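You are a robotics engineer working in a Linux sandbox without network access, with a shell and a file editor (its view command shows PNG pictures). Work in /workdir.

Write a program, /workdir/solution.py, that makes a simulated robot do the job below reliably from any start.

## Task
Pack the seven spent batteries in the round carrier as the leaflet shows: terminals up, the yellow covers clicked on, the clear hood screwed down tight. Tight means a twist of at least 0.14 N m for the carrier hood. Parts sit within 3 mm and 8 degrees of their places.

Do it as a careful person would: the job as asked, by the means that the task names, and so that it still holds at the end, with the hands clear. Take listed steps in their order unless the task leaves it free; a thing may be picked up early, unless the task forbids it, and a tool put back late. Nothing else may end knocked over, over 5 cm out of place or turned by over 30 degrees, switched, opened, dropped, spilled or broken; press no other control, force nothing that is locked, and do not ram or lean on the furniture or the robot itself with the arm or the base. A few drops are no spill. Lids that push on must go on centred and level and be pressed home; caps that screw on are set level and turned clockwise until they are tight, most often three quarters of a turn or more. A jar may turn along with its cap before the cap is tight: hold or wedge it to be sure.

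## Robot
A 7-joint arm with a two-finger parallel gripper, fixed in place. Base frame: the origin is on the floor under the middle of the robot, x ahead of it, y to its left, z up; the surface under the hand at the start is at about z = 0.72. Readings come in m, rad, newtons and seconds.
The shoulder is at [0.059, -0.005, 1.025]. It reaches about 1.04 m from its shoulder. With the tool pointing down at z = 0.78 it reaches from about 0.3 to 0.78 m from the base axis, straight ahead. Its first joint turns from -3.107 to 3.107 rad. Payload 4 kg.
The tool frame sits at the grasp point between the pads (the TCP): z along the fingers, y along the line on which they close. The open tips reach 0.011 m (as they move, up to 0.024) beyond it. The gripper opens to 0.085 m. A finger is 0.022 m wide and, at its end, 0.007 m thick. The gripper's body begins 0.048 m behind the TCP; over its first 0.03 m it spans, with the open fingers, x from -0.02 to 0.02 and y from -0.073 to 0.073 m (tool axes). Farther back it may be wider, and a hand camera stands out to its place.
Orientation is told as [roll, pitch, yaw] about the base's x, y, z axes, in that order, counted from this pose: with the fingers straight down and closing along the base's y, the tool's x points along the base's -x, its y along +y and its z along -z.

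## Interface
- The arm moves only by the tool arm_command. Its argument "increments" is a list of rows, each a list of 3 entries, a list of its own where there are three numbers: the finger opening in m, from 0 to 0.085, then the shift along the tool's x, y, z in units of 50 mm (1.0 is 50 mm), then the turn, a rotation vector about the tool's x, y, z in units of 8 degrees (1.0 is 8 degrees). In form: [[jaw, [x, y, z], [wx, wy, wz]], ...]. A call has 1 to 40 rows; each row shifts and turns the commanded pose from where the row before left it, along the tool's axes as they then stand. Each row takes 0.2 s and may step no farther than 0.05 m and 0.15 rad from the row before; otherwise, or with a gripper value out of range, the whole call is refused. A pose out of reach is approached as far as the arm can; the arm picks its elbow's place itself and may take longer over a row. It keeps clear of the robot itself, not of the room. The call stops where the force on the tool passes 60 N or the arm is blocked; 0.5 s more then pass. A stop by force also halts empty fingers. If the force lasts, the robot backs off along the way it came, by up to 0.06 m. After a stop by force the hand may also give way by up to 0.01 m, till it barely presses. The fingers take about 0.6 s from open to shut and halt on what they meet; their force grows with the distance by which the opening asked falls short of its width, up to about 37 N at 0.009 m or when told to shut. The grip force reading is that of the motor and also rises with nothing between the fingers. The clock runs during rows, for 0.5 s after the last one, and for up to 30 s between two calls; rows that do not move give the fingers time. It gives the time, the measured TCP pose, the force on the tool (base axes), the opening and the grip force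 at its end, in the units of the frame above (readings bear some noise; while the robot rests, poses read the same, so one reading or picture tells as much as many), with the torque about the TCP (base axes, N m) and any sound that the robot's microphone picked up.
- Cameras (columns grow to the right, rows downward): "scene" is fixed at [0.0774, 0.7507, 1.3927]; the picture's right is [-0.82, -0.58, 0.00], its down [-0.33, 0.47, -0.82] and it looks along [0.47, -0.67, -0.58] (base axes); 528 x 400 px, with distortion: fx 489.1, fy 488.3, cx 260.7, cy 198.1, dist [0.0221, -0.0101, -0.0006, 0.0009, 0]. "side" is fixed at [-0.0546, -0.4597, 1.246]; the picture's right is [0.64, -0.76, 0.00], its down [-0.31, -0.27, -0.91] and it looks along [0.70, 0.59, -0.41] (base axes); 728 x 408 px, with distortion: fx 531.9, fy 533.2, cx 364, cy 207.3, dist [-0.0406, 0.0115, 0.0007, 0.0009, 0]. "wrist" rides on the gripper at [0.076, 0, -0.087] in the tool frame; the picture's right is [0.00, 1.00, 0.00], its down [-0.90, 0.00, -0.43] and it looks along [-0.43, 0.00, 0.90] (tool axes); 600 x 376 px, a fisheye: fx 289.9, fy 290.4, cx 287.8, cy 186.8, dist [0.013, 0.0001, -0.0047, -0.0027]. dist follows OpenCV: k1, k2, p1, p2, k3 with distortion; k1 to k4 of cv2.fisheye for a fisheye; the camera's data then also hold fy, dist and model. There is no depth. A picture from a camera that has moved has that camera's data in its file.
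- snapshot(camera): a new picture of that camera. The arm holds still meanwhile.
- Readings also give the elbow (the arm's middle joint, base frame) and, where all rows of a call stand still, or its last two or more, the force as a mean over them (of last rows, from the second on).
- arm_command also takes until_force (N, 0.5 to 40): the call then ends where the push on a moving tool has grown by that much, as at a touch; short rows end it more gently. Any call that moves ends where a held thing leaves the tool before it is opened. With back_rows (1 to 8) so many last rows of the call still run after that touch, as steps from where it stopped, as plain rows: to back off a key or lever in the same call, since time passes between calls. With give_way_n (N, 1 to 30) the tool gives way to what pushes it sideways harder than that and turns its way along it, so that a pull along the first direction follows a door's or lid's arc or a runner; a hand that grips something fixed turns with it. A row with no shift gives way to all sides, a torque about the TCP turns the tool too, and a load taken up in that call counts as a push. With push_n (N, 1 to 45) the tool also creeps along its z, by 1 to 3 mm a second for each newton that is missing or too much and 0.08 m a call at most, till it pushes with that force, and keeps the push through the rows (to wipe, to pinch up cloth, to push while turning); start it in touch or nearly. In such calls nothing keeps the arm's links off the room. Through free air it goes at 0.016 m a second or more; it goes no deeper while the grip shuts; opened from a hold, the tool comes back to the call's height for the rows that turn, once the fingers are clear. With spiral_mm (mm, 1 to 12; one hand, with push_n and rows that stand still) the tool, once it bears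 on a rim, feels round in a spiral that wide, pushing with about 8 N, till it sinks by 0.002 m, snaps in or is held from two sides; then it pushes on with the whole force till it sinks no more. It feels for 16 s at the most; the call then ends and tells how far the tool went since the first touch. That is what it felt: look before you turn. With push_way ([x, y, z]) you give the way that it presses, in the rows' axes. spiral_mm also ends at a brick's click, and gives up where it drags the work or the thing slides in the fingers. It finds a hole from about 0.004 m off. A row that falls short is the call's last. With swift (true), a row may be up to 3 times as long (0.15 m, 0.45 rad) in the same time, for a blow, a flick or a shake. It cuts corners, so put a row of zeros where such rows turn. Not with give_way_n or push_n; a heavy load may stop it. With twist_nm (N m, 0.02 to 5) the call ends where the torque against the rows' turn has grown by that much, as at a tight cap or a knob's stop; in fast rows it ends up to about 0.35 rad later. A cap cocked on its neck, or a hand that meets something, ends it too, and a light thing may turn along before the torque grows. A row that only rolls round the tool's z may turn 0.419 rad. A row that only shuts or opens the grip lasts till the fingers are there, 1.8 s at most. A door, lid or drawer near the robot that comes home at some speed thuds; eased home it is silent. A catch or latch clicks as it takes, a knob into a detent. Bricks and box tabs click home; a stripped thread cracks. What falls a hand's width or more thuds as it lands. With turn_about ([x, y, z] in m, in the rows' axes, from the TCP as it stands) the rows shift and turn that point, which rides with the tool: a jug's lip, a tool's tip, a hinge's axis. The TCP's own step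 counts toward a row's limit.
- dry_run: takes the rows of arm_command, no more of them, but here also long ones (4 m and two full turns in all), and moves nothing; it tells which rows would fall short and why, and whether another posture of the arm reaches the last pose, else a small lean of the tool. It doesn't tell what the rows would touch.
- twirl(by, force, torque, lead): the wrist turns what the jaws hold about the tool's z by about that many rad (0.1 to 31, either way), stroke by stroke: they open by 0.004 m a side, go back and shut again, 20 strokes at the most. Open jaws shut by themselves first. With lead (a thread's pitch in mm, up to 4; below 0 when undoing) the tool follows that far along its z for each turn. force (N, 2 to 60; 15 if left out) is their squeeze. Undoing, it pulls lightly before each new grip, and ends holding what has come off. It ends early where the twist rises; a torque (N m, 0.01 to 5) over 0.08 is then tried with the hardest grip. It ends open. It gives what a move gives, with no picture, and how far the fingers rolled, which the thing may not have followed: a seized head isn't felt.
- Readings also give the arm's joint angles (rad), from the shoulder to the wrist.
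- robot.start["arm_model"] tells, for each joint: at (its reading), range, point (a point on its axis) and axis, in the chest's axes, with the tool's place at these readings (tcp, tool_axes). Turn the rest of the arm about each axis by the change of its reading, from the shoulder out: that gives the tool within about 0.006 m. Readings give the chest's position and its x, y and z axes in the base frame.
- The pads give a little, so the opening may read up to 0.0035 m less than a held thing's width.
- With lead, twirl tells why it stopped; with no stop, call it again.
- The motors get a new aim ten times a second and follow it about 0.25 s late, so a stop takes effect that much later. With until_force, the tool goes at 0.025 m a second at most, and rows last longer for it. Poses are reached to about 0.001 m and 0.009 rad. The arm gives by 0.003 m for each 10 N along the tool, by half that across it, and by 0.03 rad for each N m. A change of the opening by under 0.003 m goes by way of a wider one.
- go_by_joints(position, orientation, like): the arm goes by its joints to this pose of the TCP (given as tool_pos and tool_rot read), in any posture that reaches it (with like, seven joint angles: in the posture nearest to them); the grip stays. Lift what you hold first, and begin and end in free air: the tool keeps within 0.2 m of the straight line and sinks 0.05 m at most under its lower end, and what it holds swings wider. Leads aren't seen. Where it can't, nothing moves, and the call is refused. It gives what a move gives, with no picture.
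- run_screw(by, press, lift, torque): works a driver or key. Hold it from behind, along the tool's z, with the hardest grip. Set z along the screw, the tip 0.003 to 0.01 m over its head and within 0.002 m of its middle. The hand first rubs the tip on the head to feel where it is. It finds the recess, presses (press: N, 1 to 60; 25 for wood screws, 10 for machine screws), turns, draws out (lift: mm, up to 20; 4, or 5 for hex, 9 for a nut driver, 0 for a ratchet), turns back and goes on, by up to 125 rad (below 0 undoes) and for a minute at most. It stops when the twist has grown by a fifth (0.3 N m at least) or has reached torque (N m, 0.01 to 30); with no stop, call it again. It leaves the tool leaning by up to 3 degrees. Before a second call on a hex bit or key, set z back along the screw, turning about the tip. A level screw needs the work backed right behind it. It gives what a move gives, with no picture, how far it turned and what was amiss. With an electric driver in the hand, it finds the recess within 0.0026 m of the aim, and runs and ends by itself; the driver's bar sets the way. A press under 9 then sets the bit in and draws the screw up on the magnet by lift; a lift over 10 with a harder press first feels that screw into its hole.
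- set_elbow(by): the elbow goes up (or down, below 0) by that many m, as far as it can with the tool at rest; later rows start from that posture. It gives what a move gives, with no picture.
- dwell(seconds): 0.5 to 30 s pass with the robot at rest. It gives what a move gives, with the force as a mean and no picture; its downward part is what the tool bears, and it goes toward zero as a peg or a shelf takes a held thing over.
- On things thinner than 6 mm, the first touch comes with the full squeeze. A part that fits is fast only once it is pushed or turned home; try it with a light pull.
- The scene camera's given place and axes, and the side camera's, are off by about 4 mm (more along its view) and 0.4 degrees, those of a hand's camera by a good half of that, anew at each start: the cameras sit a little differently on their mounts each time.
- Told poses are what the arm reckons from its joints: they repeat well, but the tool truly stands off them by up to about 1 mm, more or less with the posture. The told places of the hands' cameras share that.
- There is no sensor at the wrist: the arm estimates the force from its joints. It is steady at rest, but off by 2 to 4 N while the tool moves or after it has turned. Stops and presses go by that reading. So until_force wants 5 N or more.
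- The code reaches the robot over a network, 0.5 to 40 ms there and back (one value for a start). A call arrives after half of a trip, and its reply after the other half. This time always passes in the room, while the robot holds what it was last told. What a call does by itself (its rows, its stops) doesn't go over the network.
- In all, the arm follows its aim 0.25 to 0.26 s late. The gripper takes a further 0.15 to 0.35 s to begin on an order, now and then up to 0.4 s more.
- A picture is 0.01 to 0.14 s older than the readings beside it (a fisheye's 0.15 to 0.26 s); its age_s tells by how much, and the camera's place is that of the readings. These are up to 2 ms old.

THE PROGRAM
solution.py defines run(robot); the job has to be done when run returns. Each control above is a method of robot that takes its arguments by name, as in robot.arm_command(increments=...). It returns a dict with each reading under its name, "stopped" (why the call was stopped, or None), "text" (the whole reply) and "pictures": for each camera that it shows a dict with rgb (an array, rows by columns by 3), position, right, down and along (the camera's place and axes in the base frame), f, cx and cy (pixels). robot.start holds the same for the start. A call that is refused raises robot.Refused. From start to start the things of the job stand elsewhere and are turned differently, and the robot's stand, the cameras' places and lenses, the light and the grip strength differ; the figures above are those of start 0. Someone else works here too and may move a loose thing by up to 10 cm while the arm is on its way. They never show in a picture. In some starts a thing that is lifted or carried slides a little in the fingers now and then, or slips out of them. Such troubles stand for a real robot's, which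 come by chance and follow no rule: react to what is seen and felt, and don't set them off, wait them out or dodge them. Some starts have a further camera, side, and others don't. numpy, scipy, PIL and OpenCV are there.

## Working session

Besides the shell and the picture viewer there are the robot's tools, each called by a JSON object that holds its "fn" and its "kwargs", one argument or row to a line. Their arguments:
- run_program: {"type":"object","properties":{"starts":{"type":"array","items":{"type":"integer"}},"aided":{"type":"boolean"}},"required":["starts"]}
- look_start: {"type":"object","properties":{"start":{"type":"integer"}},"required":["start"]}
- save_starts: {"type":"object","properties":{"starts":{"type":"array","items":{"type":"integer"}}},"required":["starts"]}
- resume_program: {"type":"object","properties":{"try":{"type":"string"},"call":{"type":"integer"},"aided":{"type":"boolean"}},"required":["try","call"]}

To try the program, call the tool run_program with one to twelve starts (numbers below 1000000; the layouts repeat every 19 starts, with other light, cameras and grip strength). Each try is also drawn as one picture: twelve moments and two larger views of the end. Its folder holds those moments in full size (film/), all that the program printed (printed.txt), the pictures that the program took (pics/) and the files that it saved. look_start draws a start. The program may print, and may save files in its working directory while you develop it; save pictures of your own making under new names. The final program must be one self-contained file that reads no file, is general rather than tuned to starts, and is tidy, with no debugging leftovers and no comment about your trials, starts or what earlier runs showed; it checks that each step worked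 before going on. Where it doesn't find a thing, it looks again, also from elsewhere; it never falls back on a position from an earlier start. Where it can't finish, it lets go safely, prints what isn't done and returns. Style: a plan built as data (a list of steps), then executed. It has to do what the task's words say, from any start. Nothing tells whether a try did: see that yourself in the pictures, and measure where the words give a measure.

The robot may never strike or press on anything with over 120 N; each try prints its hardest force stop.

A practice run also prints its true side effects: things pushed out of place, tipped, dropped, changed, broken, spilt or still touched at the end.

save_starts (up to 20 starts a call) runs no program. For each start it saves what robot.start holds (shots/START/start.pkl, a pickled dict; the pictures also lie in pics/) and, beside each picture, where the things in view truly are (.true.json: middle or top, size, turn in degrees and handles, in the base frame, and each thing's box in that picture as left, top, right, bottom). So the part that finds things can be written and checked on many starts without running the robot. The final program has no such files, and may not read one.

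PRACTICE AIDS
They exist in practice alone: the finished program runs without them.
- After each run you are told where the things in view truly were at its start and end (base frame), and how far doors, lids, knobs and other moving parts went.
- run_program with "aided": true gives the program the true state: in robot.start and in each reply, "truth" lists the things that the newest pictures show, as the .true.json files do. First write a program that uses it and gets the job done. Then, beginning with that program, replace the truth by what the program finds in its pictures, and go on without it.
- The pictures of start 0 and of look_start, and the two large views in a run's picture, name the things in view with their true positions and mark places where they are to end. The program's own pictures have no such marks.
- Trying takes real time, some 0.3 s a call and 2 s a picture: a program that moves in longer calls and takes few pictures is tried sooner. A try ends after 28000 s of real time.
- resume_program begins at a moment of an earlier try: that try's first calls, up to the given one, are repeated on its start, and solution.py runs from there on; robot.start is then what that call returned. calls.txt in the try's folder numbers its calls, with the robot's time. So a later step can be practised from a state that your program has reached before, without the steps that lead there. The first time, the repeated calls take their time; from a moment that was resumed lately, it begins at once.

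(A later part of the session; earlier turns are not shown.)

{"fn": "run_program", "kwargs": {
  "starts": [0,1,19,20,41,45,62,68],
  "aided": true
}}

```text
start 0: the program ran to its end; ended at 796 s after 399 calls; force stops 0; side effects: none; picture: runs/016_start0/film.png
truly, at the start (base frame, m): large battery middle [0.536, -0.015, 0.76], turned 144.0 degrees; block battery middle [0.557, -0.193, 0.744], turned 67.0 degrees; medium battery middle [0.601, -0.161, 0.745], turned 98.0 degrees; block battery middle [0.511, 0.117, 0.744], turned -174.0 degrees; large battery middle [0.62, 0.035, 0.76], turned -174.0 degrees; block battery middle [0.736, -0.108, 0.753], turned 89.0 degrees; medium battery middle [0.65, -0.088, 0.754], turned 54.0 degrees; terminal cover middle [0.757, -0.178, 0.728], turned -64.0 degrees; terminal cover middle [0.525, -0.078, 0.735], turned 27.0 degrees; terminal cover middle [0.527, -0.137, 0.732], turned 167.0 degrees; carrier hood middle [0.595, 0.421, 0.779], turned -165.0 degrees
truly, at the end (base frame, m): large battery middle [0.693, 0.179, 0.77], turned -127.0 degrees; block battery middle [0.623, 0.124, 0.763], turned 77.0 degrees; medium battery middle [0.672, 0.135, 0.764], turned 137.0 degrees; block battery middle [0.584, 0.204, 0.763], turned 154.0 degrees; large battery middle [0.584, 0.154, 0.77], turned -57.0 degrees; block battery middle [0.672, 0.224, 0.763], turned 51.0 degrees; medium battery middle [0.623, 0.235, 0.764], turned 127.0 degrees; terminal cover middle [0.672, 0.224, 0.784], turned -129.0 degrees; terminal cover middle [0.584, 0.204, 0.784], turned -26.0 degrees; terminal cover middle [0.623, 0.124, 0.784], turned -103.0 degrees; carrier hood middle [0.673, 0.188, 0.811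], turned -128.0 degrees; small carton top front flap middle [0.993, -0.28, 0.874], turned to 48.2 degrees (shut 90.0, open 0.0); small carton middle [0.968, -0.286, 0.788], turned -78.0 degrees; plain carton top front flap middle [1.0, -0.014, 0.944], turned to 2.0 degrees (shut 90.0, open 0.0); small carton tape length middle [0.966, -0.286, 0.738], turned to -90.0 degrees (shut 0.0, open 165.0); battery carrier middle [0.636, 0.179, 0.779], turned -90.0 degrees
truly, parts that move: red carton top front flap turns from 90 (shut) to 0 (open) degrees: -52.8 at the start, -52.8 to -52.8 on the way, -52.8 at the end; green-marked carton top front flap turns from 90 (shut) to 0 (open) degrees: -1 at the start, -1 to -1 on the way, -1 at the end; plain carton top front flap turns from 90 (shut) to 0 (open) degrees: 2 at the start, 2 to 2 on the way, 2 at the end; small carton top front flap turns from 90 (shut) to 0 (open) degrees: 48.2 at the start, 48.2 to 48.2 on the way, 48.2 at the end; small carton tape length turns from 0 (shut) to 165 (open) degrees: -90 at the start, -90 to -90 on the way, -90 at the end; plain carton tape length turns from 0 (shut) to 165 (open) degrees: -90 at the start, -90 to -90 on the way, -90 at the end; green-marked carton tape length turns from 0 (shut) to 165 (open) degrees: -90 at the start, -90 to -90 on the way, -90 at the end; small carton far side panel turns from 0 (shut) to 88 (open) degrees: 0 at the start, 0 to 0 on the way, 0 at the end
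Could not put a large battery into socket 1 this time: the large slipped out of the fingers.
Could not put a large battery into socket 5 this time: the large slipped out of the fingers.
Could not put a block battery into socket 6 this time: the block slipped out of the fingers.
Could not set the hood on this time: the hood slipped out of the fingers.
Could not set the hood on this time: the carrier is not to be seen.
Could not set the hood on this time: the carrier is not to be seen.
Could not set the hood on this time: the carrier is not to be seen.
Could not set the hood on this time: the carrier is not to be seen.
Not done: set the hood on; screw the hood tight; take the hand away.

start 1: the program ran to its end; ended at 585 s after 261 calls; force stops 0; side effects: none; picture: runs/016_start1/film.png
truly, at the start (base frame, m): large battery middle [0.535, -0.1, 0.76], turned 36.0 degrees; block battery middle [0.517, -0.246, 0.744], turned -15.0 degrees; medium battery middle [0.672, -0.208, 0.754], turned 61.0 degrees; block battery middle [0.585, -0.126, 0.753], turned -91.0 degrees; large battery middle [0.779, -0.197, 0.751], turned 134.0 degrees; block battery middle [0.522, 0.227, 0.753], turned 2.0 degrees; medium battery middle [0.624, -0.043, 0.754], turned 74.0 degrees; terminal cover middle [0.739, -0.253, 0.728], turned -168.0 degrees; terminal cover middle [0.472, -0.163, 0.735], turned -50.0 degrees; terminal cover middle [0.604, -0.302, 0.728], turned 136.0 degrees; carrier hood middle [0.57, 0.384, 0.779], turned -76.0 degrees; battery carrier middle [0.585, 0.08, 0.779], turned -90.0 degrees; battery board middle [0.585, 0.08, 0.724], turned -90.0 degrees; leaflet middle [0.8, 0.08, 0.853], turned -90.0 degrees; plain carton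 top front flap middle [0.95, -0.114, 0.944], turned to 2.0 degrees (shut 90.0, open 0.0); plain carton middle [0.949, -0.114, 0.816], turned -106.0 degrees
truly, at the end (base frame, m): large battery middle [0.643, 0.08, 0.77], turned 80.0 degrees; block battery middle [0.534, 0.105, 0.763], turned -26.0 degrees; medium battery middle [0.622, 0.036, 0.764], turned 131.0 degrees; block battery middle [0.621, 0.125, 0.763], turned -129.0 degrees; large battery middle [0.535, 0.055, 0.77], turned 128.0 degrees; block battery middle [0.578, 0.097, 0.752], turned 19.0 degrees; medium battery middle [0.573, 0.135, 0.764], turned 117.0 degrees; terminal cover middle [0.739, -0.253, 0.728], turned -168.0 degrees; terminal cover middle [0.472, -0.163, 0.734], turned -50.0 degrees; terminal cover middle [0.604, -0.302, 0.728], turned 136.0 degrees; carrier hood middle [0.57, 0.384, 0.779], turned -76.0 degrees; battery carrier middle [0.586, 0.08, 0.779], turned -90.0 degrees; battery board middle [0.585, 0.08, 0.724], turned -90.0 degrees; leaflet middle [0.8, 0.08, 0.853], turned -90.0 degrees; green-marked carton top front flap middle [0.933, 0.21, 0.956], turned to -1.0 degrees (shut 90.0, open 0.0); green-marked carton middle [0.933, 0.21, 0.821], turned -94.0 degrees
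truly, parts that move: plain carton top front flap turns from 90 (shut) to 0 (open) degrees: 2 at the start, 2 to 2 on the way, 2 at the end; red carton top front flap turns from 90 (shut) to 0 (open) degrees: -52.8 at the start, -52.8 to -52.8 on the way, -52.8 at the end; green-marked carton top front flap turns from 90 (shut) to 0 (open) degrees: -1 at the start, -1 to -1 on the way, -1 at the end; small carton top front flap turns from 90 (shut) to 0 (open) degrees: 48.2 at the start, 48.2 to 48.2 on the way, 48.2 at the end; plain carton tape length turns from 0 (shut) to 165 (open) degrees: -90 at the start, -90 to -90 on the way, -90 at the end; small carton tape length turns from 0 (shut) to 165 (open) degrees: -90 at the start, -90 to -90 on the way, -90 at the end; small carton far side panel turns from 0 (shut) to 88 (open) degrees: 0 at the start, 0 to 0 on the way, 0 at the end; green-marked carton tape length turns from 0 (shut) to 165 (open) degrees: -90 at the start, -90 to -90 on the way, -90 at the end
Could not put a block battery into socket 4 this time: the block slipped out of the fingers.
Could not put a block battery into socket 4 this time: the block does not go into its seat.
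Could not put a block battery into socket 4 this time: the block slipped out of the fingers.
Could not put a block battery into socket 4 this time: the block slipped out of the fingers.
Could not put a block battery into socket 4 this time: the hand cannot get at the block.
Not done: put a block battery into socket 4; put a block battery into socket 6; click a cover onto the battery in socket 2; click a cover onto the battery in socket 4; click a cover onto the battery in socket 6; set the hood on; screw the hood tight; take the hand away.

start 19: the program ran to its end; ended at 260 s after 120 calls; force stops 0; side effects: none; picture: runs/016_start19/film.png
truly, at the start (base frame, m): large battery middle [0.536, -0.015, 0.76], turned 144.0 degrees; block battery middle [0.557, -0.193, 0.744], turned 67.0 degrees; medium battery middle [0.601, -0.161, 0.745], turned 98.0 degrees; block battery middle [0.511, 0.117, 0.744], turned -174.0 degrees; large battery middle [0.62, 0.035, 0.76], turned -175.0 degrees; block battery middle [0.736, -0.108, 0.753], turned 89.0 degrees; medium battery middle [0.65, -0.088, 0.754], turned 54.0 degrees; terminal cover middle [0.757, -0.178, 0.728], turned -64.0 degrees; terminal cover middle [0.525, -0.078, 0.735], turned 27.0 degrees; terminal cover middle [0.526, -0.137, 0.732], turned 167.0 degrees; carrier hood middle [0.595, 0.421, 0.779], turned -165.0 degrees
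truly, at the end (base frame, m): large battery middle [0.692, 0.18, 0.77], turned -113.0 degrees; block battery middle [0.557, -0.193, 0.744], turned 67.0 degrees; medium battery middle [0.601, -0.161, 0.745], turned 98.0 degrees; block battery middle [0.511, 0.117, 0.744], turned -174.0 degrees; large battery middle [0.549, 0.043, 0.746], turned -10.0 degrees; block battery middle [0.736, -0.108, 0.753], turned 89.0 degrees; medium battery middle [0.65, -0.088, 0.754], turned 54.0 degrees; terminal cover middle [0.757, -0.178, 0.728], turned -64.0 degrees; terminal cover middle [0.525, -0.078, 0.735], turned 27.0 degrees; terminal cover middle [0.526, -0.137, 0.732], turned 167.0 degrees; carrier hood middle [0.595, 0.421, 0.779], turned -165.0 degrees; battery carrier middle [0.635, 0.18, 0.779], turned -90.0 degrees; battery board middle [0.635, 0.18, 0.724], turned -90.0 degrees; leaflet middle [0.85, 0.18, 0.853], turned -90.0 degrees; plain carton top front flap middle [1.0, -0.014, 0.944], turned to 2.0 degrees (shut 90.0, open 0.0); plain carton middle [0.999, -0.014, 0.816], turned -106.0 degrees
truly, parts that move: red carton top front flap turns from 90 (shut) to 0 (open) degrees: -52.8 at the start, -52.8 to -52.8 on the way, -52.8 at the end; green-marked carton top front flap turns from 90 (shut) to 0 (open) degrees: -1 at the start, -1 to -1 on the way, -1 at the end; plain carton top front flap turns from 90 (shut) to 0 (open) degrees: 2 at the start, 2 to 2 on the way, 2 at the end; small carton top front flap turns from 90 (shut) to 0 (open) degrees: 48.2 at the start, 48.2 to 48.2 on the way, 48.2 at the end; small carton tape length turns from 0 (shut) to 165 (open) degrees: -90 at the start, -90 to -90 on the way, -90 at the end; plain carton tape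 length turns from 0 (shut) to 165 (open) degrees: -90 at the start, -90 to -90 on the way, -90 at the end
Could not put a large battery into socket 1 this time: the large slipped out of the fingers.
Could not put a large battery into socket 5 this time: there is no clear way for the hand.
Could not put a large battery into socket 5 this time: there is no clear way for the hand.
Could not put a large battery into socket 5 this time: there is no clear way for the hand.
Could not put a large battery into socket 5 this time: there is no clear way for the hand.
Could not put a large battery into socket 5 this time: there is no clear way for the hand.
Not done: put a large battery into socket 5; put a medium battery into socket 3; put a medium battery into socket 7; put a block battery into socket 2; put a block battery into socket 4; put a block battery into socket 6; click a cover onto the battery in socket 2; click a cover onto the battery in socket 4; click a cover onto the battery in socket 6; set the hood on; screw the hood tight; take the hand away.

start 20: the program ran to its end; ended at 647 s after 338 calls; force stops 0; side effects: none; picture: runs/016_start20/film.png
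truly, at the start (base frame, m): large battery middle [0.535, -0.1, 0.76], turned 36.0 degrees; block battery middle [0.517, -0.246, 0.744], turned -15.0 degrees; medium battery middle [0.672, -0.208, 0.754], turned 61.0 degrees; block battery middle [0.585, -0.126, 0.753], turned -91.0 degrees; large battery middle [0.779, -0.197, 0.751], turned 134.0 degrees; block battery middle [0.522, 0.227, 0.753], turned 2.0 degrees; medium battery middle [0.624, -0.043, 0.754], turned 74.0 degrees; terminal cover middle [0.739, -0.253, 0.728], turned -168.0 degrees; terminal cover middle [0.472, -0.163, 0.735], turned -50.0 degrees; terminal cover middle [0.604, -0.302, 0.728], turned 136.0 degrees; carrier hood middle [0.57, 0.384, 0.779], turned -76.0 degrees
truly, at the end (base frame, m): large battery middle [0.643, 0.08, 0.77], turned 81.0 degrees; block battery middle [0.573, 0.025, 0.763], turned 77.0 degrees; medium battery middle [0.622, 0.035, 0.764], turned 112.0 degrees; block battery middle [0.62, 0.125, 0.763], turned -128.0 degrees; large battery middle [0.534, 0.055, 0.77], turned 117.0 degrees; block battery middle [0.534, 0.105, 0.763], turned -26.0 degrees; medium battery middle [0.573, 0.135, 0.764], turned 116.0 degrees; terminal cover middle [0.62, 0.125, 0.784], turned -129.0 degrees; terminal cover middle [0.534, 0.105, 0.784], turned -25.0 degrees; terminal cover middle [0.568, 0.095, 0.747], turned -99.0 degrees; carrier hood middle [0.57, 0.384, 0.779], turned -76.0 degrees; battery carrier middle [0.585, 0.08, 0.779], turned -90.0 degrees; battery board middle [0.585, 0.08, 0.724], turned -90.0 degrees; leaflet middle [0.8, 0.08, 0.853], turned -90.0 degrees; foil-lined carton top front flap middle [0.934, 0.045, 0.905], turned to -35.1 degrees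 (shut 90.0, open 0.0); green-marked carton top front flap middle [0.933, 0.21, 0.956], turned to -1.0 degrees (shut 90.0, open 0.0)
truly, parts that move: red carton top front flap turns from 90 (shut) to 0 (open) degrees: -52.8 at the start, -52.8 to -52.8 on the way, -52.8 at the end; green-marked carton top front flap turns from 90 (shut) to 0 (open) degrees: -1 at the start, -1 to -1 on the way, -1 at the end; foil-lined carton top front flap turns from 90 (shut) to 0 (open) degrees: -35.1 at the start, -35.1 to -35.1 on the way, -35.1 at the end; plain carton top front flap turns from 90 (shut) to 0 (open) degrees: 2 at the start, 2 to 2 on the way, 2 at the end; small carton top front flap turns from 90 (shut) to 0 (open) degrees: 48.2 at the start, 48.2 to 48.2 on the way, 48.2 at the end; small carton tape length turns from 0 (shut) to 165 (open) degrees: -90 at the start, -90 to -90 on the way, -90 at the end; plain carton tape length turns from 0 (shut) to 165 (open) degrees: -90 at the start, -90 to -90 on the way, -90 at the end; small carton far side panel turns from 0 (shut) to 88 (open) degrees: 0 at the start, 0 to 0 on the way, 0 at the end
Could not put a medium battery into socket 7 this time: the medium slipped out of the fingers.
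Could not click a cover onto the battery in socket 2 this time: the cover slipped out of the fingers.
Could not click a cover onto the battery in socket 6 this time: the cover slipped out of the fingers.
Could not click a cover onto the battery in socket 6 this time: the hand cannot get at the cover.
Could not click a cover onto the battery in socket 6 this time: the hand cannot get at the cover.
Could not click a cover onto the battery in socket 6 this time: the hand cannot get at the cover.
Could not click a cover onto the battery in socket 6 this time: the hand cannot get at the cover.
Not done: click a cover onto the battery in socket 6; set the hood on; screw the hood tight; take the hand away.

start 41: the program ran to its end; ended at 684 s after 305 calls; force stops 0; side effects: none; picture: runs/016_start41/film.png
truly, at the start (base frame, m): large battery middle [0.669, -0.014, 0.76], turned 168.0 degrees; block battery middle [0.562, -0.172, 0.744], turned 96.0 degrees; medium battery middle [0.454, -0.024, 0.745], turned 68.0 degrees; block battery middle [0.747, -0.074, 0.744], turned 158.0 degrees; large battery middle [0.457, 0.224, 0.751], turned 4.0 degrees; block battery middle [0.475, -0.141, 0.744], turned -6.0 degrees; medium battery middle [0.817, -0.123, 0.745], turned 111.0 degrees; terminal cover middle [0.649, 0.044, 0.737], turned -30.0 degrees; terminal cover middle [0.633, -0.18, 0.728], turned 16.0 degrees; terminal cover middle [0.546, -0.074, 0.737], turned -76.0 degrees; carrier hood middle [0.579, 0.409, 0.779], turned 8.0 degrees; battery carrier middle [0.585, 0.18, 0.779], turned -90.0 degrees; battery board middle [0.585, 0.18, 0.724], turned -90.0 degrees
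truly, at the end (base frame, m): large battery middle [0.643, 0.179, 0.77], turned -134.0 degrees; block battery middle [0.622, 0.224, 0.763], turned -129.0 degrees; medium battery middle [0.574, 0.235, 0.764], turned 140.0 degrees; block battery middle [0.747, -0.074, 0.744], turned 158.0 degrees; large battery middle [0.535, 0.155, 0.77], turned -105.0 degrees; block battery middle [0.526, 0.04, 0.753], turned 0.0 degrees; medium battery middle [0.622, 0.136, 0.764], turned -138.0 degrees; terminal cover middle [0.649, 0.044, 0.737], turned -30.0 degrees; terminal cover middle [0.633, -0.18, 0.728], turned 16.0 degrees; terminal cover middle [0.546, -0.074, 0.737], turned -76.0 degrees; carrier hood middle [0.579, 0.409, 0.779], turned 8.0 degrees; battery carrier middle [0.586, 0.18, 0.779], turned -90.0 degrees; battery board middle [0.585, 0.18, 0.724], turned -90.0 degrees; leaflet middle [0.8, 0.18, 0.853], turned -90.0 degrees; foil-lined carton top front flap middle [0.934, 0.145, 0.905], turned to -35.1 degrees (shut 90.0, open 0.0); plain carton top front flap middle [0.95, -0.014, 0.944], turned to 2.0 degrees (shut 90.0, open 0.0)
truly, parts that move: red carton top front flap turns from 90 (shut) to 0 (open) degrees: -52.8 at the start, -52.8 to -52.8 on the way, -52.8 at the end; green-marked carton top front flap turns from 90 (shut) to 0 (open) degrees: -1 at the start, -1 to -1 on the way, -1 at the end; plain carton top front flap turns from 90 (shut) to 0 (open) degrees: 2 at the start, 2 to 2 on the way, 2 at the end; foil-lined carton top front flap turns from 90 (shut) to 0 (open) degrees: -35.1 at the start, -35.1 to -35.1 on the way, -35.1 at the end; small carton top front flap turns from 90 (shut) to 0 (open) degrees: 48.2 at the start, 48.2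 to 48.2 on the way, 48.2 at the end; small carton tape length turns from 0 (shut) to 165 (open) degrees: -90 at the start, -90 to -90 on the way, -90 at the end; plain carton tape length turns from 0 (shut) to 165 (open) degrees: -90 at the start, -90 to -90 on the way, -90 at the end; small carton far side panel turns from 0 (shut) to 88 (open) degrees: 0 at the start, 0 to 0 on the way, 0 at the end
Could not put a medium battery into socket 7 this time: the medium slipped out of the fingers.
Could not put a block battery into socket 2 this time: the block slipped out of the fingers.
Could not put a block battery into socket 2 this time: the block does not go into its seat.
Could not put a block battery into socket 2 this time: the block does not go into its seat.
Could not put a block battery into socket 2 this time: the block does not go into its seat.
Could not put a block battery into socket 2 this time: the block does not go into its seat.
Not done: put a block battery into socket 2; put a block battery into socket 4; put a block battery into socket 6; click a cover onto the battery in socket 2; click a cover onto the battery in socket 4; click a cover onto the battery in socket 6; set the hood on; screw the hood tight; take the hand away.

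start 45: the program ran to its end; ended at 700 s after 360 calls; force stops 0; side effects: none; picture: runs/016_start45/film.png
truly, at the start (base frame, m): large battery middle [0.782, -0.223, 0.751], turned 87.0 degrees; block battery middle [0.713, -0.133, 0.753], turned 39.0 degrees; medium battery middle [0.617, -0.257, 0.745], turned 11.0 degrees; block battery middle [0.514, 0.075, 0.744], turned -60.0 degrees; large battery middle [0.633, -0.115, 0.76], turned 34.0 degrees; block battery middle [0.644, -0.198, 0.744], turned -81.0 degrees; medium battery middle [0.545, -0.239, 0.745], turned -78.0 degrees; terminal cover middle [0.563, -0.076, 0.737], turned 116.0 degrees; terminal cover middle [0.686, 0.0, 0.737], turned 128.0 degrees; terminal cover middle [0.699, -0.071, 0.737], turned 34.0 degrees; carrier hood middle [0.597, 0.351, 0.779], turned 62.0 degrees
truly, at the end (base frame, m): large battery middle [0.584, 0.106, 0.77], turned 64.0 degrees; block battery middle [0.585, 0.155, 0.763], turned 154.0 degrees; medium battery middle [0.623, 0.185, 0.764], turned 83.0 degrees; block battery middle [0.623, 0.074, 0.763], turned -103.0 degrees; large battery middle [0.693, 0.13, 0.77], turned 78.0 degrees; block battery middle [0.671, 0.174, 0.763], turned -128.0 degrees; medium battery middle [0.671, 0.086, 0.764], turned -38.0 degrees; terminal cover middle [0.671, 0.174, 0.784], turned -128.0 degrees; terminal cover middle [0.623, 0.074, 0.784], turned 77.0 degrees; terminal cover middle [0.585, 0.155, 0.784], turned -26.0 degrees; carrier hood middle [0.586, 0.167, 0.812], turned 135.0 degrees; small carton top front flap middle [0.993, -0.331, 0.874], turned to 48.2 degrees (shut 90.0, open 0.0); small carton middle [0.968, -0.336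, 0.788], turned -78.0 degrees; plain carton top front flap middle [1.0, -0.064, 0.944], turned to 2.0 degrees (shut 90.0, open 0.0); battery carrier middle [0.636, 0.13, 0.779], turned -90.0 degrees; small carton tape length middle [0.966, -0.336, 0.738], turned to -90.0 degrees (shut 0.0, open 165.0)
truly, parts that move: red carton top front flap turns from 90 (shut) to 0 (open) degrees: -52.8 at the start, -52.8 to -52.8 on the way, -52.8 at the end; green-marked carton top front flap turns from 90 (shut) to 0 (open) degrees: -1 at the start, -1 to -1 on the way, -1 at the end; plain carton top front flap turns from 90 (shut) to 0 (open) degrees: 2 at the start, 2 to 2 on the way, 2 at the end; small carton top front flap turns from 90 (shut) to 0 (open) degrees: 48.2 at the start, 48.2 to 48.2 on the way, 48.2 at the end; small carton tape length turns from 0 (shut) to 165 (open) degrees: -90 at the start, -90 to -90 on the way, -90 at the end; green-marked carton tape length turns from 0 (shut) to 165 (open) degrees: -90 at the start, -90 to -90 on the way, -90 at the end; small carton top left flap turns from 90 (shut) to 0 (open) degrees: -12 at the start, -12 to -12 on the way, -12 at the end; plain carton tape length turns from 0 (shut) to 165 (open) degrees: -90 at the start, -90 to -90 on the way, -90 at the end
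Could not put a large battery into socket 1 this time: the large slipped out of the fingers.
Could not put a large battery into socket 5 this time: the large slipped out of the fingers.
Could not set the hood on this time: the hood slipped out of the fingers.
Could not set the hood on this time: the carrier is not to be seen.
Could not set the hood on this time: the carrier is not to be seen.
Could not set the hood on this time: the carrier is not to be seen.
Could not set the hood on this time: the carrier is not to be seen.
Not done: set the hood on; screw the hood tight; take the hand away.

start 62: the program ran to its end; ended at 653 s after 254 calls; force stops 0; side effects: none; picture: runs/016_start62/film.png
truly, at the start (base frame, m): large battery middle [0.597, -0.08, 0.76], turned 77.0 degrees; block battery middle [0.455, -0.085, 0.744], turned 85.0 degrees; medium battery middle [0.513, -0.016, 0.754], turned 147.0 degrees; block battery middle [0.505, -0.237, 0.744], turned -95.0 degrees; large battery middle [0.574, 0.009, 0.76], turned -87.0 degrees; block battery middle [0.635, -0.016, 0.753], turned -157.0 degrees; medium battery middle [0.625, -0.267, 0.745], turned -167.0 degrees; terminal cover middle [0.561, -0.228, 0.728], turned 118.0 degrees; terminal cover middle [0.616, -0.208, 0.728], turned 122.0 degrees; terminal cover middle [0.684, -0.153, 0.737], turned 28.0 degrees; carrier hood middle [0.56, 0.407, 0.779], turned 140.0 degrees
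truly, at the end (base frame, m): large battery middle [0.534, 0.105, 0.77], turned 120.0 degrees; block battery middle [0.622, 0.175, 0.763], turned 51.0 degrees; medium battery middle [0.573, 0.185, 0.764], turned 130.0 degrees; block battery middle [0.582, 0.106, 0.754], turned -107.0 degrees; large battery middle [0.643, 0.13, 0.77], turned -42.0 degrees; block battery middle [0.535, 0.155, 0.763], turned 154.0 degrees; medium battery middle [0.621, 0.086, 0.764], turned -143.0 degrees; terminal cover middle [0.561, -0.228, 0.728], turned 118.0 degrees; terminal cover middle [0.616, -0.208, 0.728], turned 122.0 degrees; terminal cover middle [0.684, -0.153, 0.737], turned 28.0 degrees; carrier hood middle [0.56, 0.407, 0.779], turned 140.0 degrees; battery carrier middle [0.585, 0.13, 0.779], turned -90.0 degrees; battery board middle [0.585, 0.13, 0.724], turned -90.0 degrees; leaflet middle [0.807, 0.112, 0.853], turned -92.0 degrees; green-marked carton top front flap middle [0.933, 0.26, 0.956], turned to -1.0 degrees (shut 90.0, open 0.0); green-marked carton middle [0.933, 0.26, 0.821], turned -94.0 degrees
truly, parts that move: red carton top front flap turns from 90 (shut) to 0 (open) degrees: -52.8 at the start, -52.8 to -52.8 on the way, -52.8 at the end; green-marked carton top front flap turns from 90 (shut) to 0 (open) degrees: -1 at the start, -1 to -1 on the way, -1 at the end; plain carton top front flap turns from 90 (shut) to 0 (open) degrees: 2 at the start, 2 to 2 on the way, 2 at the end; small carton top front flap turns from 90 (shut) to 0 (open) degrees: 48.2 at the start, 48.2 to 48.2 on the way, 48.2 at the end; small carton tape length turns from 0 (shut) to 165 (open) degrees: -90 at the start, -90 to -90 on the way, -90 at the end; plain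 carton tape length turns from 0 (shut) to 165 (open) degrees: -90 at the start, -90 to -90 on the way, -90 at the end; green-marked carton tape length turns from 0 (shut) to 165 (open) degrees: -90 at the start, -90 to -90 on the way, -90 at the end; small carton top left flap turns from 90 (shut) to 0 (open) degrees: -12 at the start, -12 to -12 on the way, -12 at the end
Could not put a block battery into socket 2 this time: the block slipped out of the fingers.
Could not put a block battery into socket 6 this time: the block slipped out of the fingers.
Could not put a block battery into socket 6 this time: the hand cannot get at the block.
Could not put a block battery into socket 6 this time: the hand cannot get at the block.
Could not put a block battery into socket 6 this time: the block is no longer where it was seen.
Could not put a block battery into socket 6 this time: the hand cannot get at the block.
Not done: put a block battery into socket 6; click a cover onto the battery in socket 2; click a cover onto the battery in socket 4; click a cover onto the battery in socket 6; set the hood on; screw the hood tight; take the hand away.

start 68: the program ran to its end; ended at 752 s after 364 calls; force stops 0; side effects: none; picture: runs/016_start68/film.png
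truly, at the start (base frame, m): large battery middle [0.588, -0.164, 0.76], turned -142.0 degrees; block battery middle [0.552, -0.031, 0.753], turned 93.0 degrees; medium battery middle [0.529, -0.25, 0.745], turned -69.0 degrees; block battery middle [0.405, -0.114, 0.744], turned -5.0 degrees; large battery middle [0.76, -0.129, 0.751], turned -15.0 degrees; block battery middle [0.485, -0.092, 0.753], turned 98.0 degrees; medium battery middle [0.411, -0.174, 0.745], turned 35.0 degrees; terminal cover middle [0.458, 0.0, 0.737], turned -19.0 degrees; terminal cover middle [0.658, -0.23, 0.728], turned -154.0 degrees; terminal cover middle [0.487, -0.194, 0.731], turned 172.0 degrees; carrier hood middle [0.512, 0.432, 0.779], turned -140.0 degrees
truly, at the end (base frame, m): large battery middle [0.592, 0.13, 0.77], turned -67.0 degrees; block battery middle [0.571, 0.175, 0.763], turned 51.0 degrees; medium battery middle [0.571, 0.086, 0.764], turned -10.0 degrees; block battery middle [0.537, 0.149, 0.748], turned -101.0 degrees; large battery middle [0.484, 0.106, 0.77], turned -83.0 degrees; block battery middle [0.484, 0.155, 0.763], turned 154.0 degrees; medium battery middle [0.523, 0.186, 0.764], turned 105.0 degrees; terminal cover middle [0.458, 0.0, 0.737], turned -19.0 degrees; terminal cover middle [0.658, -0.23, 0.728], turned -154.0 degrees; terminal cover middle [0.487, -0.194, 0.731], turned 172.0 degrees; carrier hood middle [0.512, 0.432, 0.779], turned -140.0 degrees; battery carrier middle [0.535, 0.13, 0.779], turned -90.0 degrees; battery board middle [0.535, 0.13, 0.724], turned -90.0 degrees; leaflet middle [0.75, 0.13, 0.853], turned -90.0 degrees; green-marked carton top front flap middle [0.883, 0.261, 0.956], turned to -1.0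 degrees (shut 90.0, open 0.0); green-marked carton middle [0.883, 0.261, 0.821], turned -93.0 degrees
truly, parts that move: red carton top front flap turns from 90 (shut) to 0 (open) degrees: -52.8 at the start, -52.8 to -52.8 on the way, -52.8 at the end; green-marked carton top front flap turns from 90 (shut) to 0 (open) degrees: -1 at the start, -1 to -1 on the way, -1 at the end; plain carton top front flap turns from 90 (shut) to 0 (open) degrees: 2 at the start, 2 to 2 on the way, 2 at the end; small carton top front flap turns from 90 (shut) to 0 (open) degrees: 48.2 at the start, 48.2 to 48.2 on the way, 48.2 at the end; small carton tape length turns from 0 (shut) to 165 (open) degrees: -90 at the start, -90 to -90 on the way, -90 at the end; plain carton tape length turns from 0 (shut) to 165 (open) degrees: -90 at the start, -90 to -90 on the way, -90 at the end; small carton far side panel turns from 0 (shut) to 88 (open) degrees: 0 at the start, 0 to 0 on the way, 0 at the end; plain carton side panel turns from 0 (shut) to 88 (open) degrees: -0 at the start, -0 to -0 on the way, -0 at the end
Could not put a medium battery into socket 7 this time: the fingers did not close on the medium.
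Could not put a medium battery into socket 7 this time: the medium slipped out of the fingers.
Could not put a medium battery into socket 7 this time: the medium does not sit well in the fingers.
Could not put a block battery into socket 4 this time: the block slipped out of the fingers.
Could not put a block battery into socket 6 this time: the hand cannot get at the block.
Could not put a block battery into socket 6 this time: the hand cannot get at the block.
Could not put a block battery into socket 6 this time: the hand cannot get at the block.
Could not put a block battery into socket 6 this time: the hand cannot get at the block.
Could not put a block battery into socket 6 this time: the hand cannot get at the block.
Not done: put a block battery into socket 6; click a cover onto the battery in socket 2; click a cover onto the battery in socket 4; click a cover onto the battery in socket 6; set the hood on; screw the hood tight; take the hand away.
```

```bash
cd /workdir/dev; for s in 19 41 1; do echo "=== $s"; grep -v "carrier pic.* True\|seated.*True\|arm_\|PACK\|picked" ../runs/016_start$s/log.txt | awk '/DROP/{f=1} f' | cut -c1-140 | head -48; done
```

```text
=== 19
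[74#29] DROP large 0.035
[78#33] TROUBLE the large slipped out of the fingers
[81#34] SEARCH {'large': 1} [[0.699, 0.214, 0.892]]
[98#42] find 3 views; missing {}
[98#42]     large [0.725 0.289 0.745] q=0.61 tilt 90 err(0.6 -0.4 -0.9) tilt 90/90
[113#44]  sharpen pic15 large True [ 0.535 -0.015  0.759] moved (0.0 -0.2 0.0) q=0.70 tilt 0 err(-0.6 0.4 -0.8) tilt 0/0
[127#51]   hold pic16 (-0.0 -0.0 0.1) pitch -0.4 q=0.79 err(-0.6 0.1 -0.4) tilt 0/0
[134#55]   lowered short=0.6 lateral (-0.2 0.5)
[148#63]  sharpen pic18 large True [0.723 0.289 0.745] moved (-1.8 0.4 0.0) q=0.79 tilt 90 err(-1.2 0.0 -0.9) tilt 90/90
[155#67]  put_down
[165#71]   hold pic19 (-0.7 0.0 1.2) pitch -0.3 q=0.73 err(-0.2 0.1 -1.6) tilt 90/90
[170#75]   lowered short=-1.2 lateral (0.2 0.4)
[180#81]  sharpen pic20 large True [0.676 0.041 0.745] moved (1.3 -0.1 -0.1) q=0.56 tilt 90 err(0.9 -1.2 -0.9) tilt 90/90
[186#85]  put_down
[198#89]   hold pic21 (0.0 -0.0 19.7) pitch 22.2 q=0.86 err(17.2 -0.1 -11.1) tilt 22/0
[204#93]   lowered short=-7.9 lateral (-0.4 0.5)
[213#99]  sharpen pic22 large True [0.644 0.02  0.757] moved (-29.6 -1.2 -2.1) q=0.50 tilt 180 err(-0.8 -0.1 -2.8) tilt 180/0
[221#103]  put_down
[233#107]   hold pic23 (-1.1 -0.4 -0.6) pitch 127.2 q=0.71 err(1.3 0.6 -1.6) tilt 90/90
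[240#111]   lowered short=36.0 lateral (-20.1 1.9)
[243#114] TROUBLE there is no clear way for the hand
[246#115] TROUBLE there is no clear way for the hand
[249#116] TROUBLE there is no clear way for the hand
[252#117] TROUBLE there is no clear way for the hand
[255#118] TROUBLE there is no clear way for the hand
[260#120] cpu 53 MB 329
=== 41
[174#93] DROP medium 0.012
[178#97] TROUBLE the medium slipped out of the fingers
[180#98] SEARCH {'medium': 1} [[0.625, 0.147, 0.887]]
[196#106] find 3 views; missing {}
[196#106]     medium [0.626 0.147 0.781] q=0.70 tilt 0 err(-0.2 0.9 -0.5) tilt 0/0
[207#108]  sharpen pic26 medium True [0.626 0.147 0.781] moved (-0.1 -0.3 -0.1) q=0.77 tilt 0 err(-0.4 0.6 -0.6) tilt 0/0
[216#114]   hold pic27 (1.0 -0.1 0.1) pitch -0.4 q=0.65 err(-0.0 0.4 -0.6) tilt 0/1
[224#118]   lowered short=0.3 lateral (-0.2 -0.3)
[232#124]  sharpen pic29 block True [ 0.562 -0.172  0.744] moved (0.1 -0.7 0.0) q=0.72 tilt 0 err(0.4 -0.3 0.0) tilt 0/0 dyaw -1
[247#132]   hold pic30 (0.7 -0.4 0.2) pitch -1.1 q=0.64 err(0.2 0.1 -0.4) tilt 1/0 dyaw 0
[248#133] DROP block 0.0
[252#137] TROUBLE the block slipped out of the fingers
[255#138] SEARCH {'block': 1} [[0.62, 0.226, 0.857]]
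[276#147] find 3 views; missing {}
[276#147]     block [0.651 0.141 0.752] q=0.49 tilt 94 err(29.5 -74.6 -26.0) tilt 94/24 dyaw -37
[297#150]  sharpen pic34 block True [ 0.475 -0.141  0.744] moved (-0.3 0.1 0.0) q=0.61 tilt 0 err(-0.1 0.5 0.0) tilt 0/0 dyaw -1
[308#156]   hold pic35 (0.3 0.2 0.0) pitch -0.2 q=0.58 err(-0.1 -0.5 -0.3) tilt 0/0 dyaw -0
[312#160]   lowered short=60.8 lateral (0.2 0.5)
[328#164]   hold pic36 (0.1 -0.5 0.1) pitch -0.6 q=0.59 err(-0.1 0.6 -0.1) tilt 1/0 dyaw -0
[333#168]   lowered short=48.7 lateral (-0.3 -0.2)
[352#172]   hold pic37 (-0.4 0.1 0.0) pitch -0.4 q=0.61 err(-0.0 -0.1 -0.2) tilt 0/1 dyaw 0
[357#176]   lowered short=48.3 lateral (0.3 0.1)
[375#178] TROUBLE the block does not go into its seat
[375#178]  put_down
[379#180]   hold pic38 (-0.1 -0.2 -0.1) pitch -0.6 q=0.73 err(0.4 0.6 -0.7) tilt 1/1 dyaw 0
[384#184]   lowered short=-0.0 lateral (-0.2 0.3)
[392#189]  sharpen pic39 block True [0.525 0.041 0.753] moved (0.5 -0.0 -0.0) q=0.79 tilt 0 err(-0.5 0.7 0.0) tilt 0/0 dyaw -0
[402#195]   hold pic40 (0.3 -0.2 0.1) pitch -1.4 q=0.59 err(0.3 0.4 -0.3) tilt 1/0 dyaw -0
[407#199]   lowered short=48.9 lateral (0.3 0.1)
[426#203]   hold pic41 (-0.3 -0.1 -0.0) pitch -0.5 q=0.59 err(-0.2 -0.4 -0.3) tilt 0/1 dyaw 0
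[431#207]   lowered short=48.9 lateral (0.5 -0.3)
[450#211]   hold pic42 (0.2 -0.1 0.0) pitch -0.1 q=0.60 err(-0.1 0.4 -0.3) tilt 0/1 dyaw -0
[455#215]   lowered short=48.2 lateral (-0.5 0.4)
[473#217] TROUBLE the block does not go into its seat
[473#217]  put_down
[477#219]   hold pic43 (-0.4 -0.2 -0.1) pitch -0.3 q=0.71 err(-0.5 1.0 -1.1) tilt 1/1 dyaw -0
[482#223]   lowered short=0.0 lateral (0.3 -0.2)
[490#228]  sharpen pic44 block True [0.526 0.04  0.753] moved (1.0 0.1 -0.0) q=0.78 tilt 0 err(0.5 0.2 0.0) tilt 0/0 dyaw 0
[499#234]   hold pic45 (0.8 -0.4 0.1) pitch -1.1 q=0.60 err(0.4 0.7 -0.3) tilt 1/0 dyaw -0
[504#238]   lowered short=49.8 lateral (0.2 0.2)
[524#242]   hold pic46 (-0.5 0.3 0.0) pitch -0.6 q=0.61 err(-0.2 0.0 -0.0) tilt 1/1 dyaw 0
[529#246]   lowered short=48.9 lateral (0.4 -0.3)
[548#250]   hold pic47 (-0.2 0.1 -0.1) pitch -0.1 q=0.60 err(-0.0 0.0 -0.4) tilt 0/1 dyaw 0
[553#254]   lowered short=48.1 lateral (-0.1 -0.7)
[571#256] TROUBLE the block does not go into its seat
[571#256]  put_down
[574#258]   hold pic48 (-0.3 -0.4 -0.1) pitch -0.5 q=0.71 err(0.4 -0.1 -0.0) tilt 0/1 dyaw 0
[580#262]   lowered short=0.1 lateral (-0.2 0.9)
=== 1
[224#124] DROP block 0.0
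[228#128] TROUBLE the block slipped out of the fingers
[231#129] SEARCH {'block': 1} [[0.536, 0.104, 0.858]]
[251#138] find 3 views; missing {'block': 1}
[296#149] find 8 views; missing {}
[296#149]     block [0.86  0.336 0.736] q=0.50 tilt 97 err(239.4 211.2 -26.6) tilt 97/0 dyaw -36
[320#152]  sharpen pic37 block True [0.522 0.227 0.753] moved (-0.9 0.2 0.0) q=0.74 tilt 0 err(0.4 -0.2 0.1) tilt 0/0 dyaw 0
[328#158]   hold pic38 (0.5 0.0 0.1) pitch -1.4 q=0.74 err(-0.1 0.5 -0.1) tilt 1/1 dyaw 0
[333#162]   lowered short=48.5 lateral (0.2 0.3)
[352#166]   hold pic39 (0.1 -0.1 -0.0) pitch 0.0 q=0.80 err(0.8 -0.5 0.0) tilt 0/1 dyaw 0
[357#170]   lowered short=48.2 lateral (0.2 0.4)
[376#174]   hold pic40 (0.1 -0.0 -0.1) pitch -0.1 q=0.81 err(0.6 -0.8 -0.3) tilt 0/1 dyaw -0
[381#178]   lowered short=48.1 lateral (0.3 0.7)
[400#180] TROUBLE the block does not go into its seat
[400#180]  put_down
[402#182]   hold pic41 (0.2 0.5 -0.2) pitch -0.3 q=0.79 err(0.6 -0.1 -0.1) tilt 0/1 dyaw -0
[408#186]   lowered short=0.1 lateral (0.1 0.3)
[414#191]  sharpen pic42 block True [0.526 0.22  0.753] moved (0.4 0.1 -0.0) q=0.74 tilt 0 err(1.3 -0.8 0.1) tilt 0/0 dyaw -0
[423#196] TROUBLE the block slipped out of the fingers
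[425#197] SEARCH {'block': 1} [[0.535, 0.103, 0.837]]
[445#206] find 3 views; missing {}
[445#206]     block [0.525 0.195 0.737] q=0.75 tilt 90 err(1.7 -0.9 -0.7) tilt 90/90 dyaw -0
[458#208]  sharpen pic46 block True [0.525 0.194 0.737] moved (-0.0 -0.8 0.0) q=0.76 tilt 90 err(1.6 -1.6 -0.7) tilt 90/90 dyaw -1
[465#212]  put_down
[467#213] REFUSED go_by_joints it found no way there; nothing moved [0.59 0.48 0.02 1.37 0.26 1.31 1.47] [ 0.92  0.5   0.    2.41 -0.99 -1.1
[479#217]   hold pic47 (0.7 0.2 0.1) pitch 0.4 q=0.71 err(0.9 -0.6 -0.7) tilt 0/0 dyaw 0
[484#221]   lowered short=-0.2 lateral (0.0 0.2)
[498#227]  sharpen pic48 block True [0.546 0.22  0.753] moved (-0.2 -0.0 -0.0) q=0.85 tilt 0 err(0.7 0.0 0.1) tilt 0/0 dyaw -1
[511#235]   hold pic49 (-0.0 0.6 17.4) pitch 10.0 q=0.72 err(-0.3 0.0 2.4) tilt 10/12 dyaw -0
[515#239]   lowered short=50.1 lateral (0.7 0.4)
[534#243]   hold pic50 (-0.7 -1.2 -9.2) pitch -6.2 q=0.43 err(-4.9 4.5 10.2) tilt 6/17 dyaw 0
[539#247]   lowered short=60.3 lateral (0.4 -0.5)
[549#248] TROUBLE the block slipped out of the fingers
[551#249] SEARCH {'block': 1} [[0.531, 0.111, 0.818]]
[567#257] find 3 views; missing {}
[567#257]     block [0.581 0.1   0.755] q=0.47 tilt 101 err(2.5 2.9 3.3) tilt 101/90 dyaw 29
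[567#257] TROUBLE the hand cannot get at the block
[585#260] cpu 110 MB 361
```

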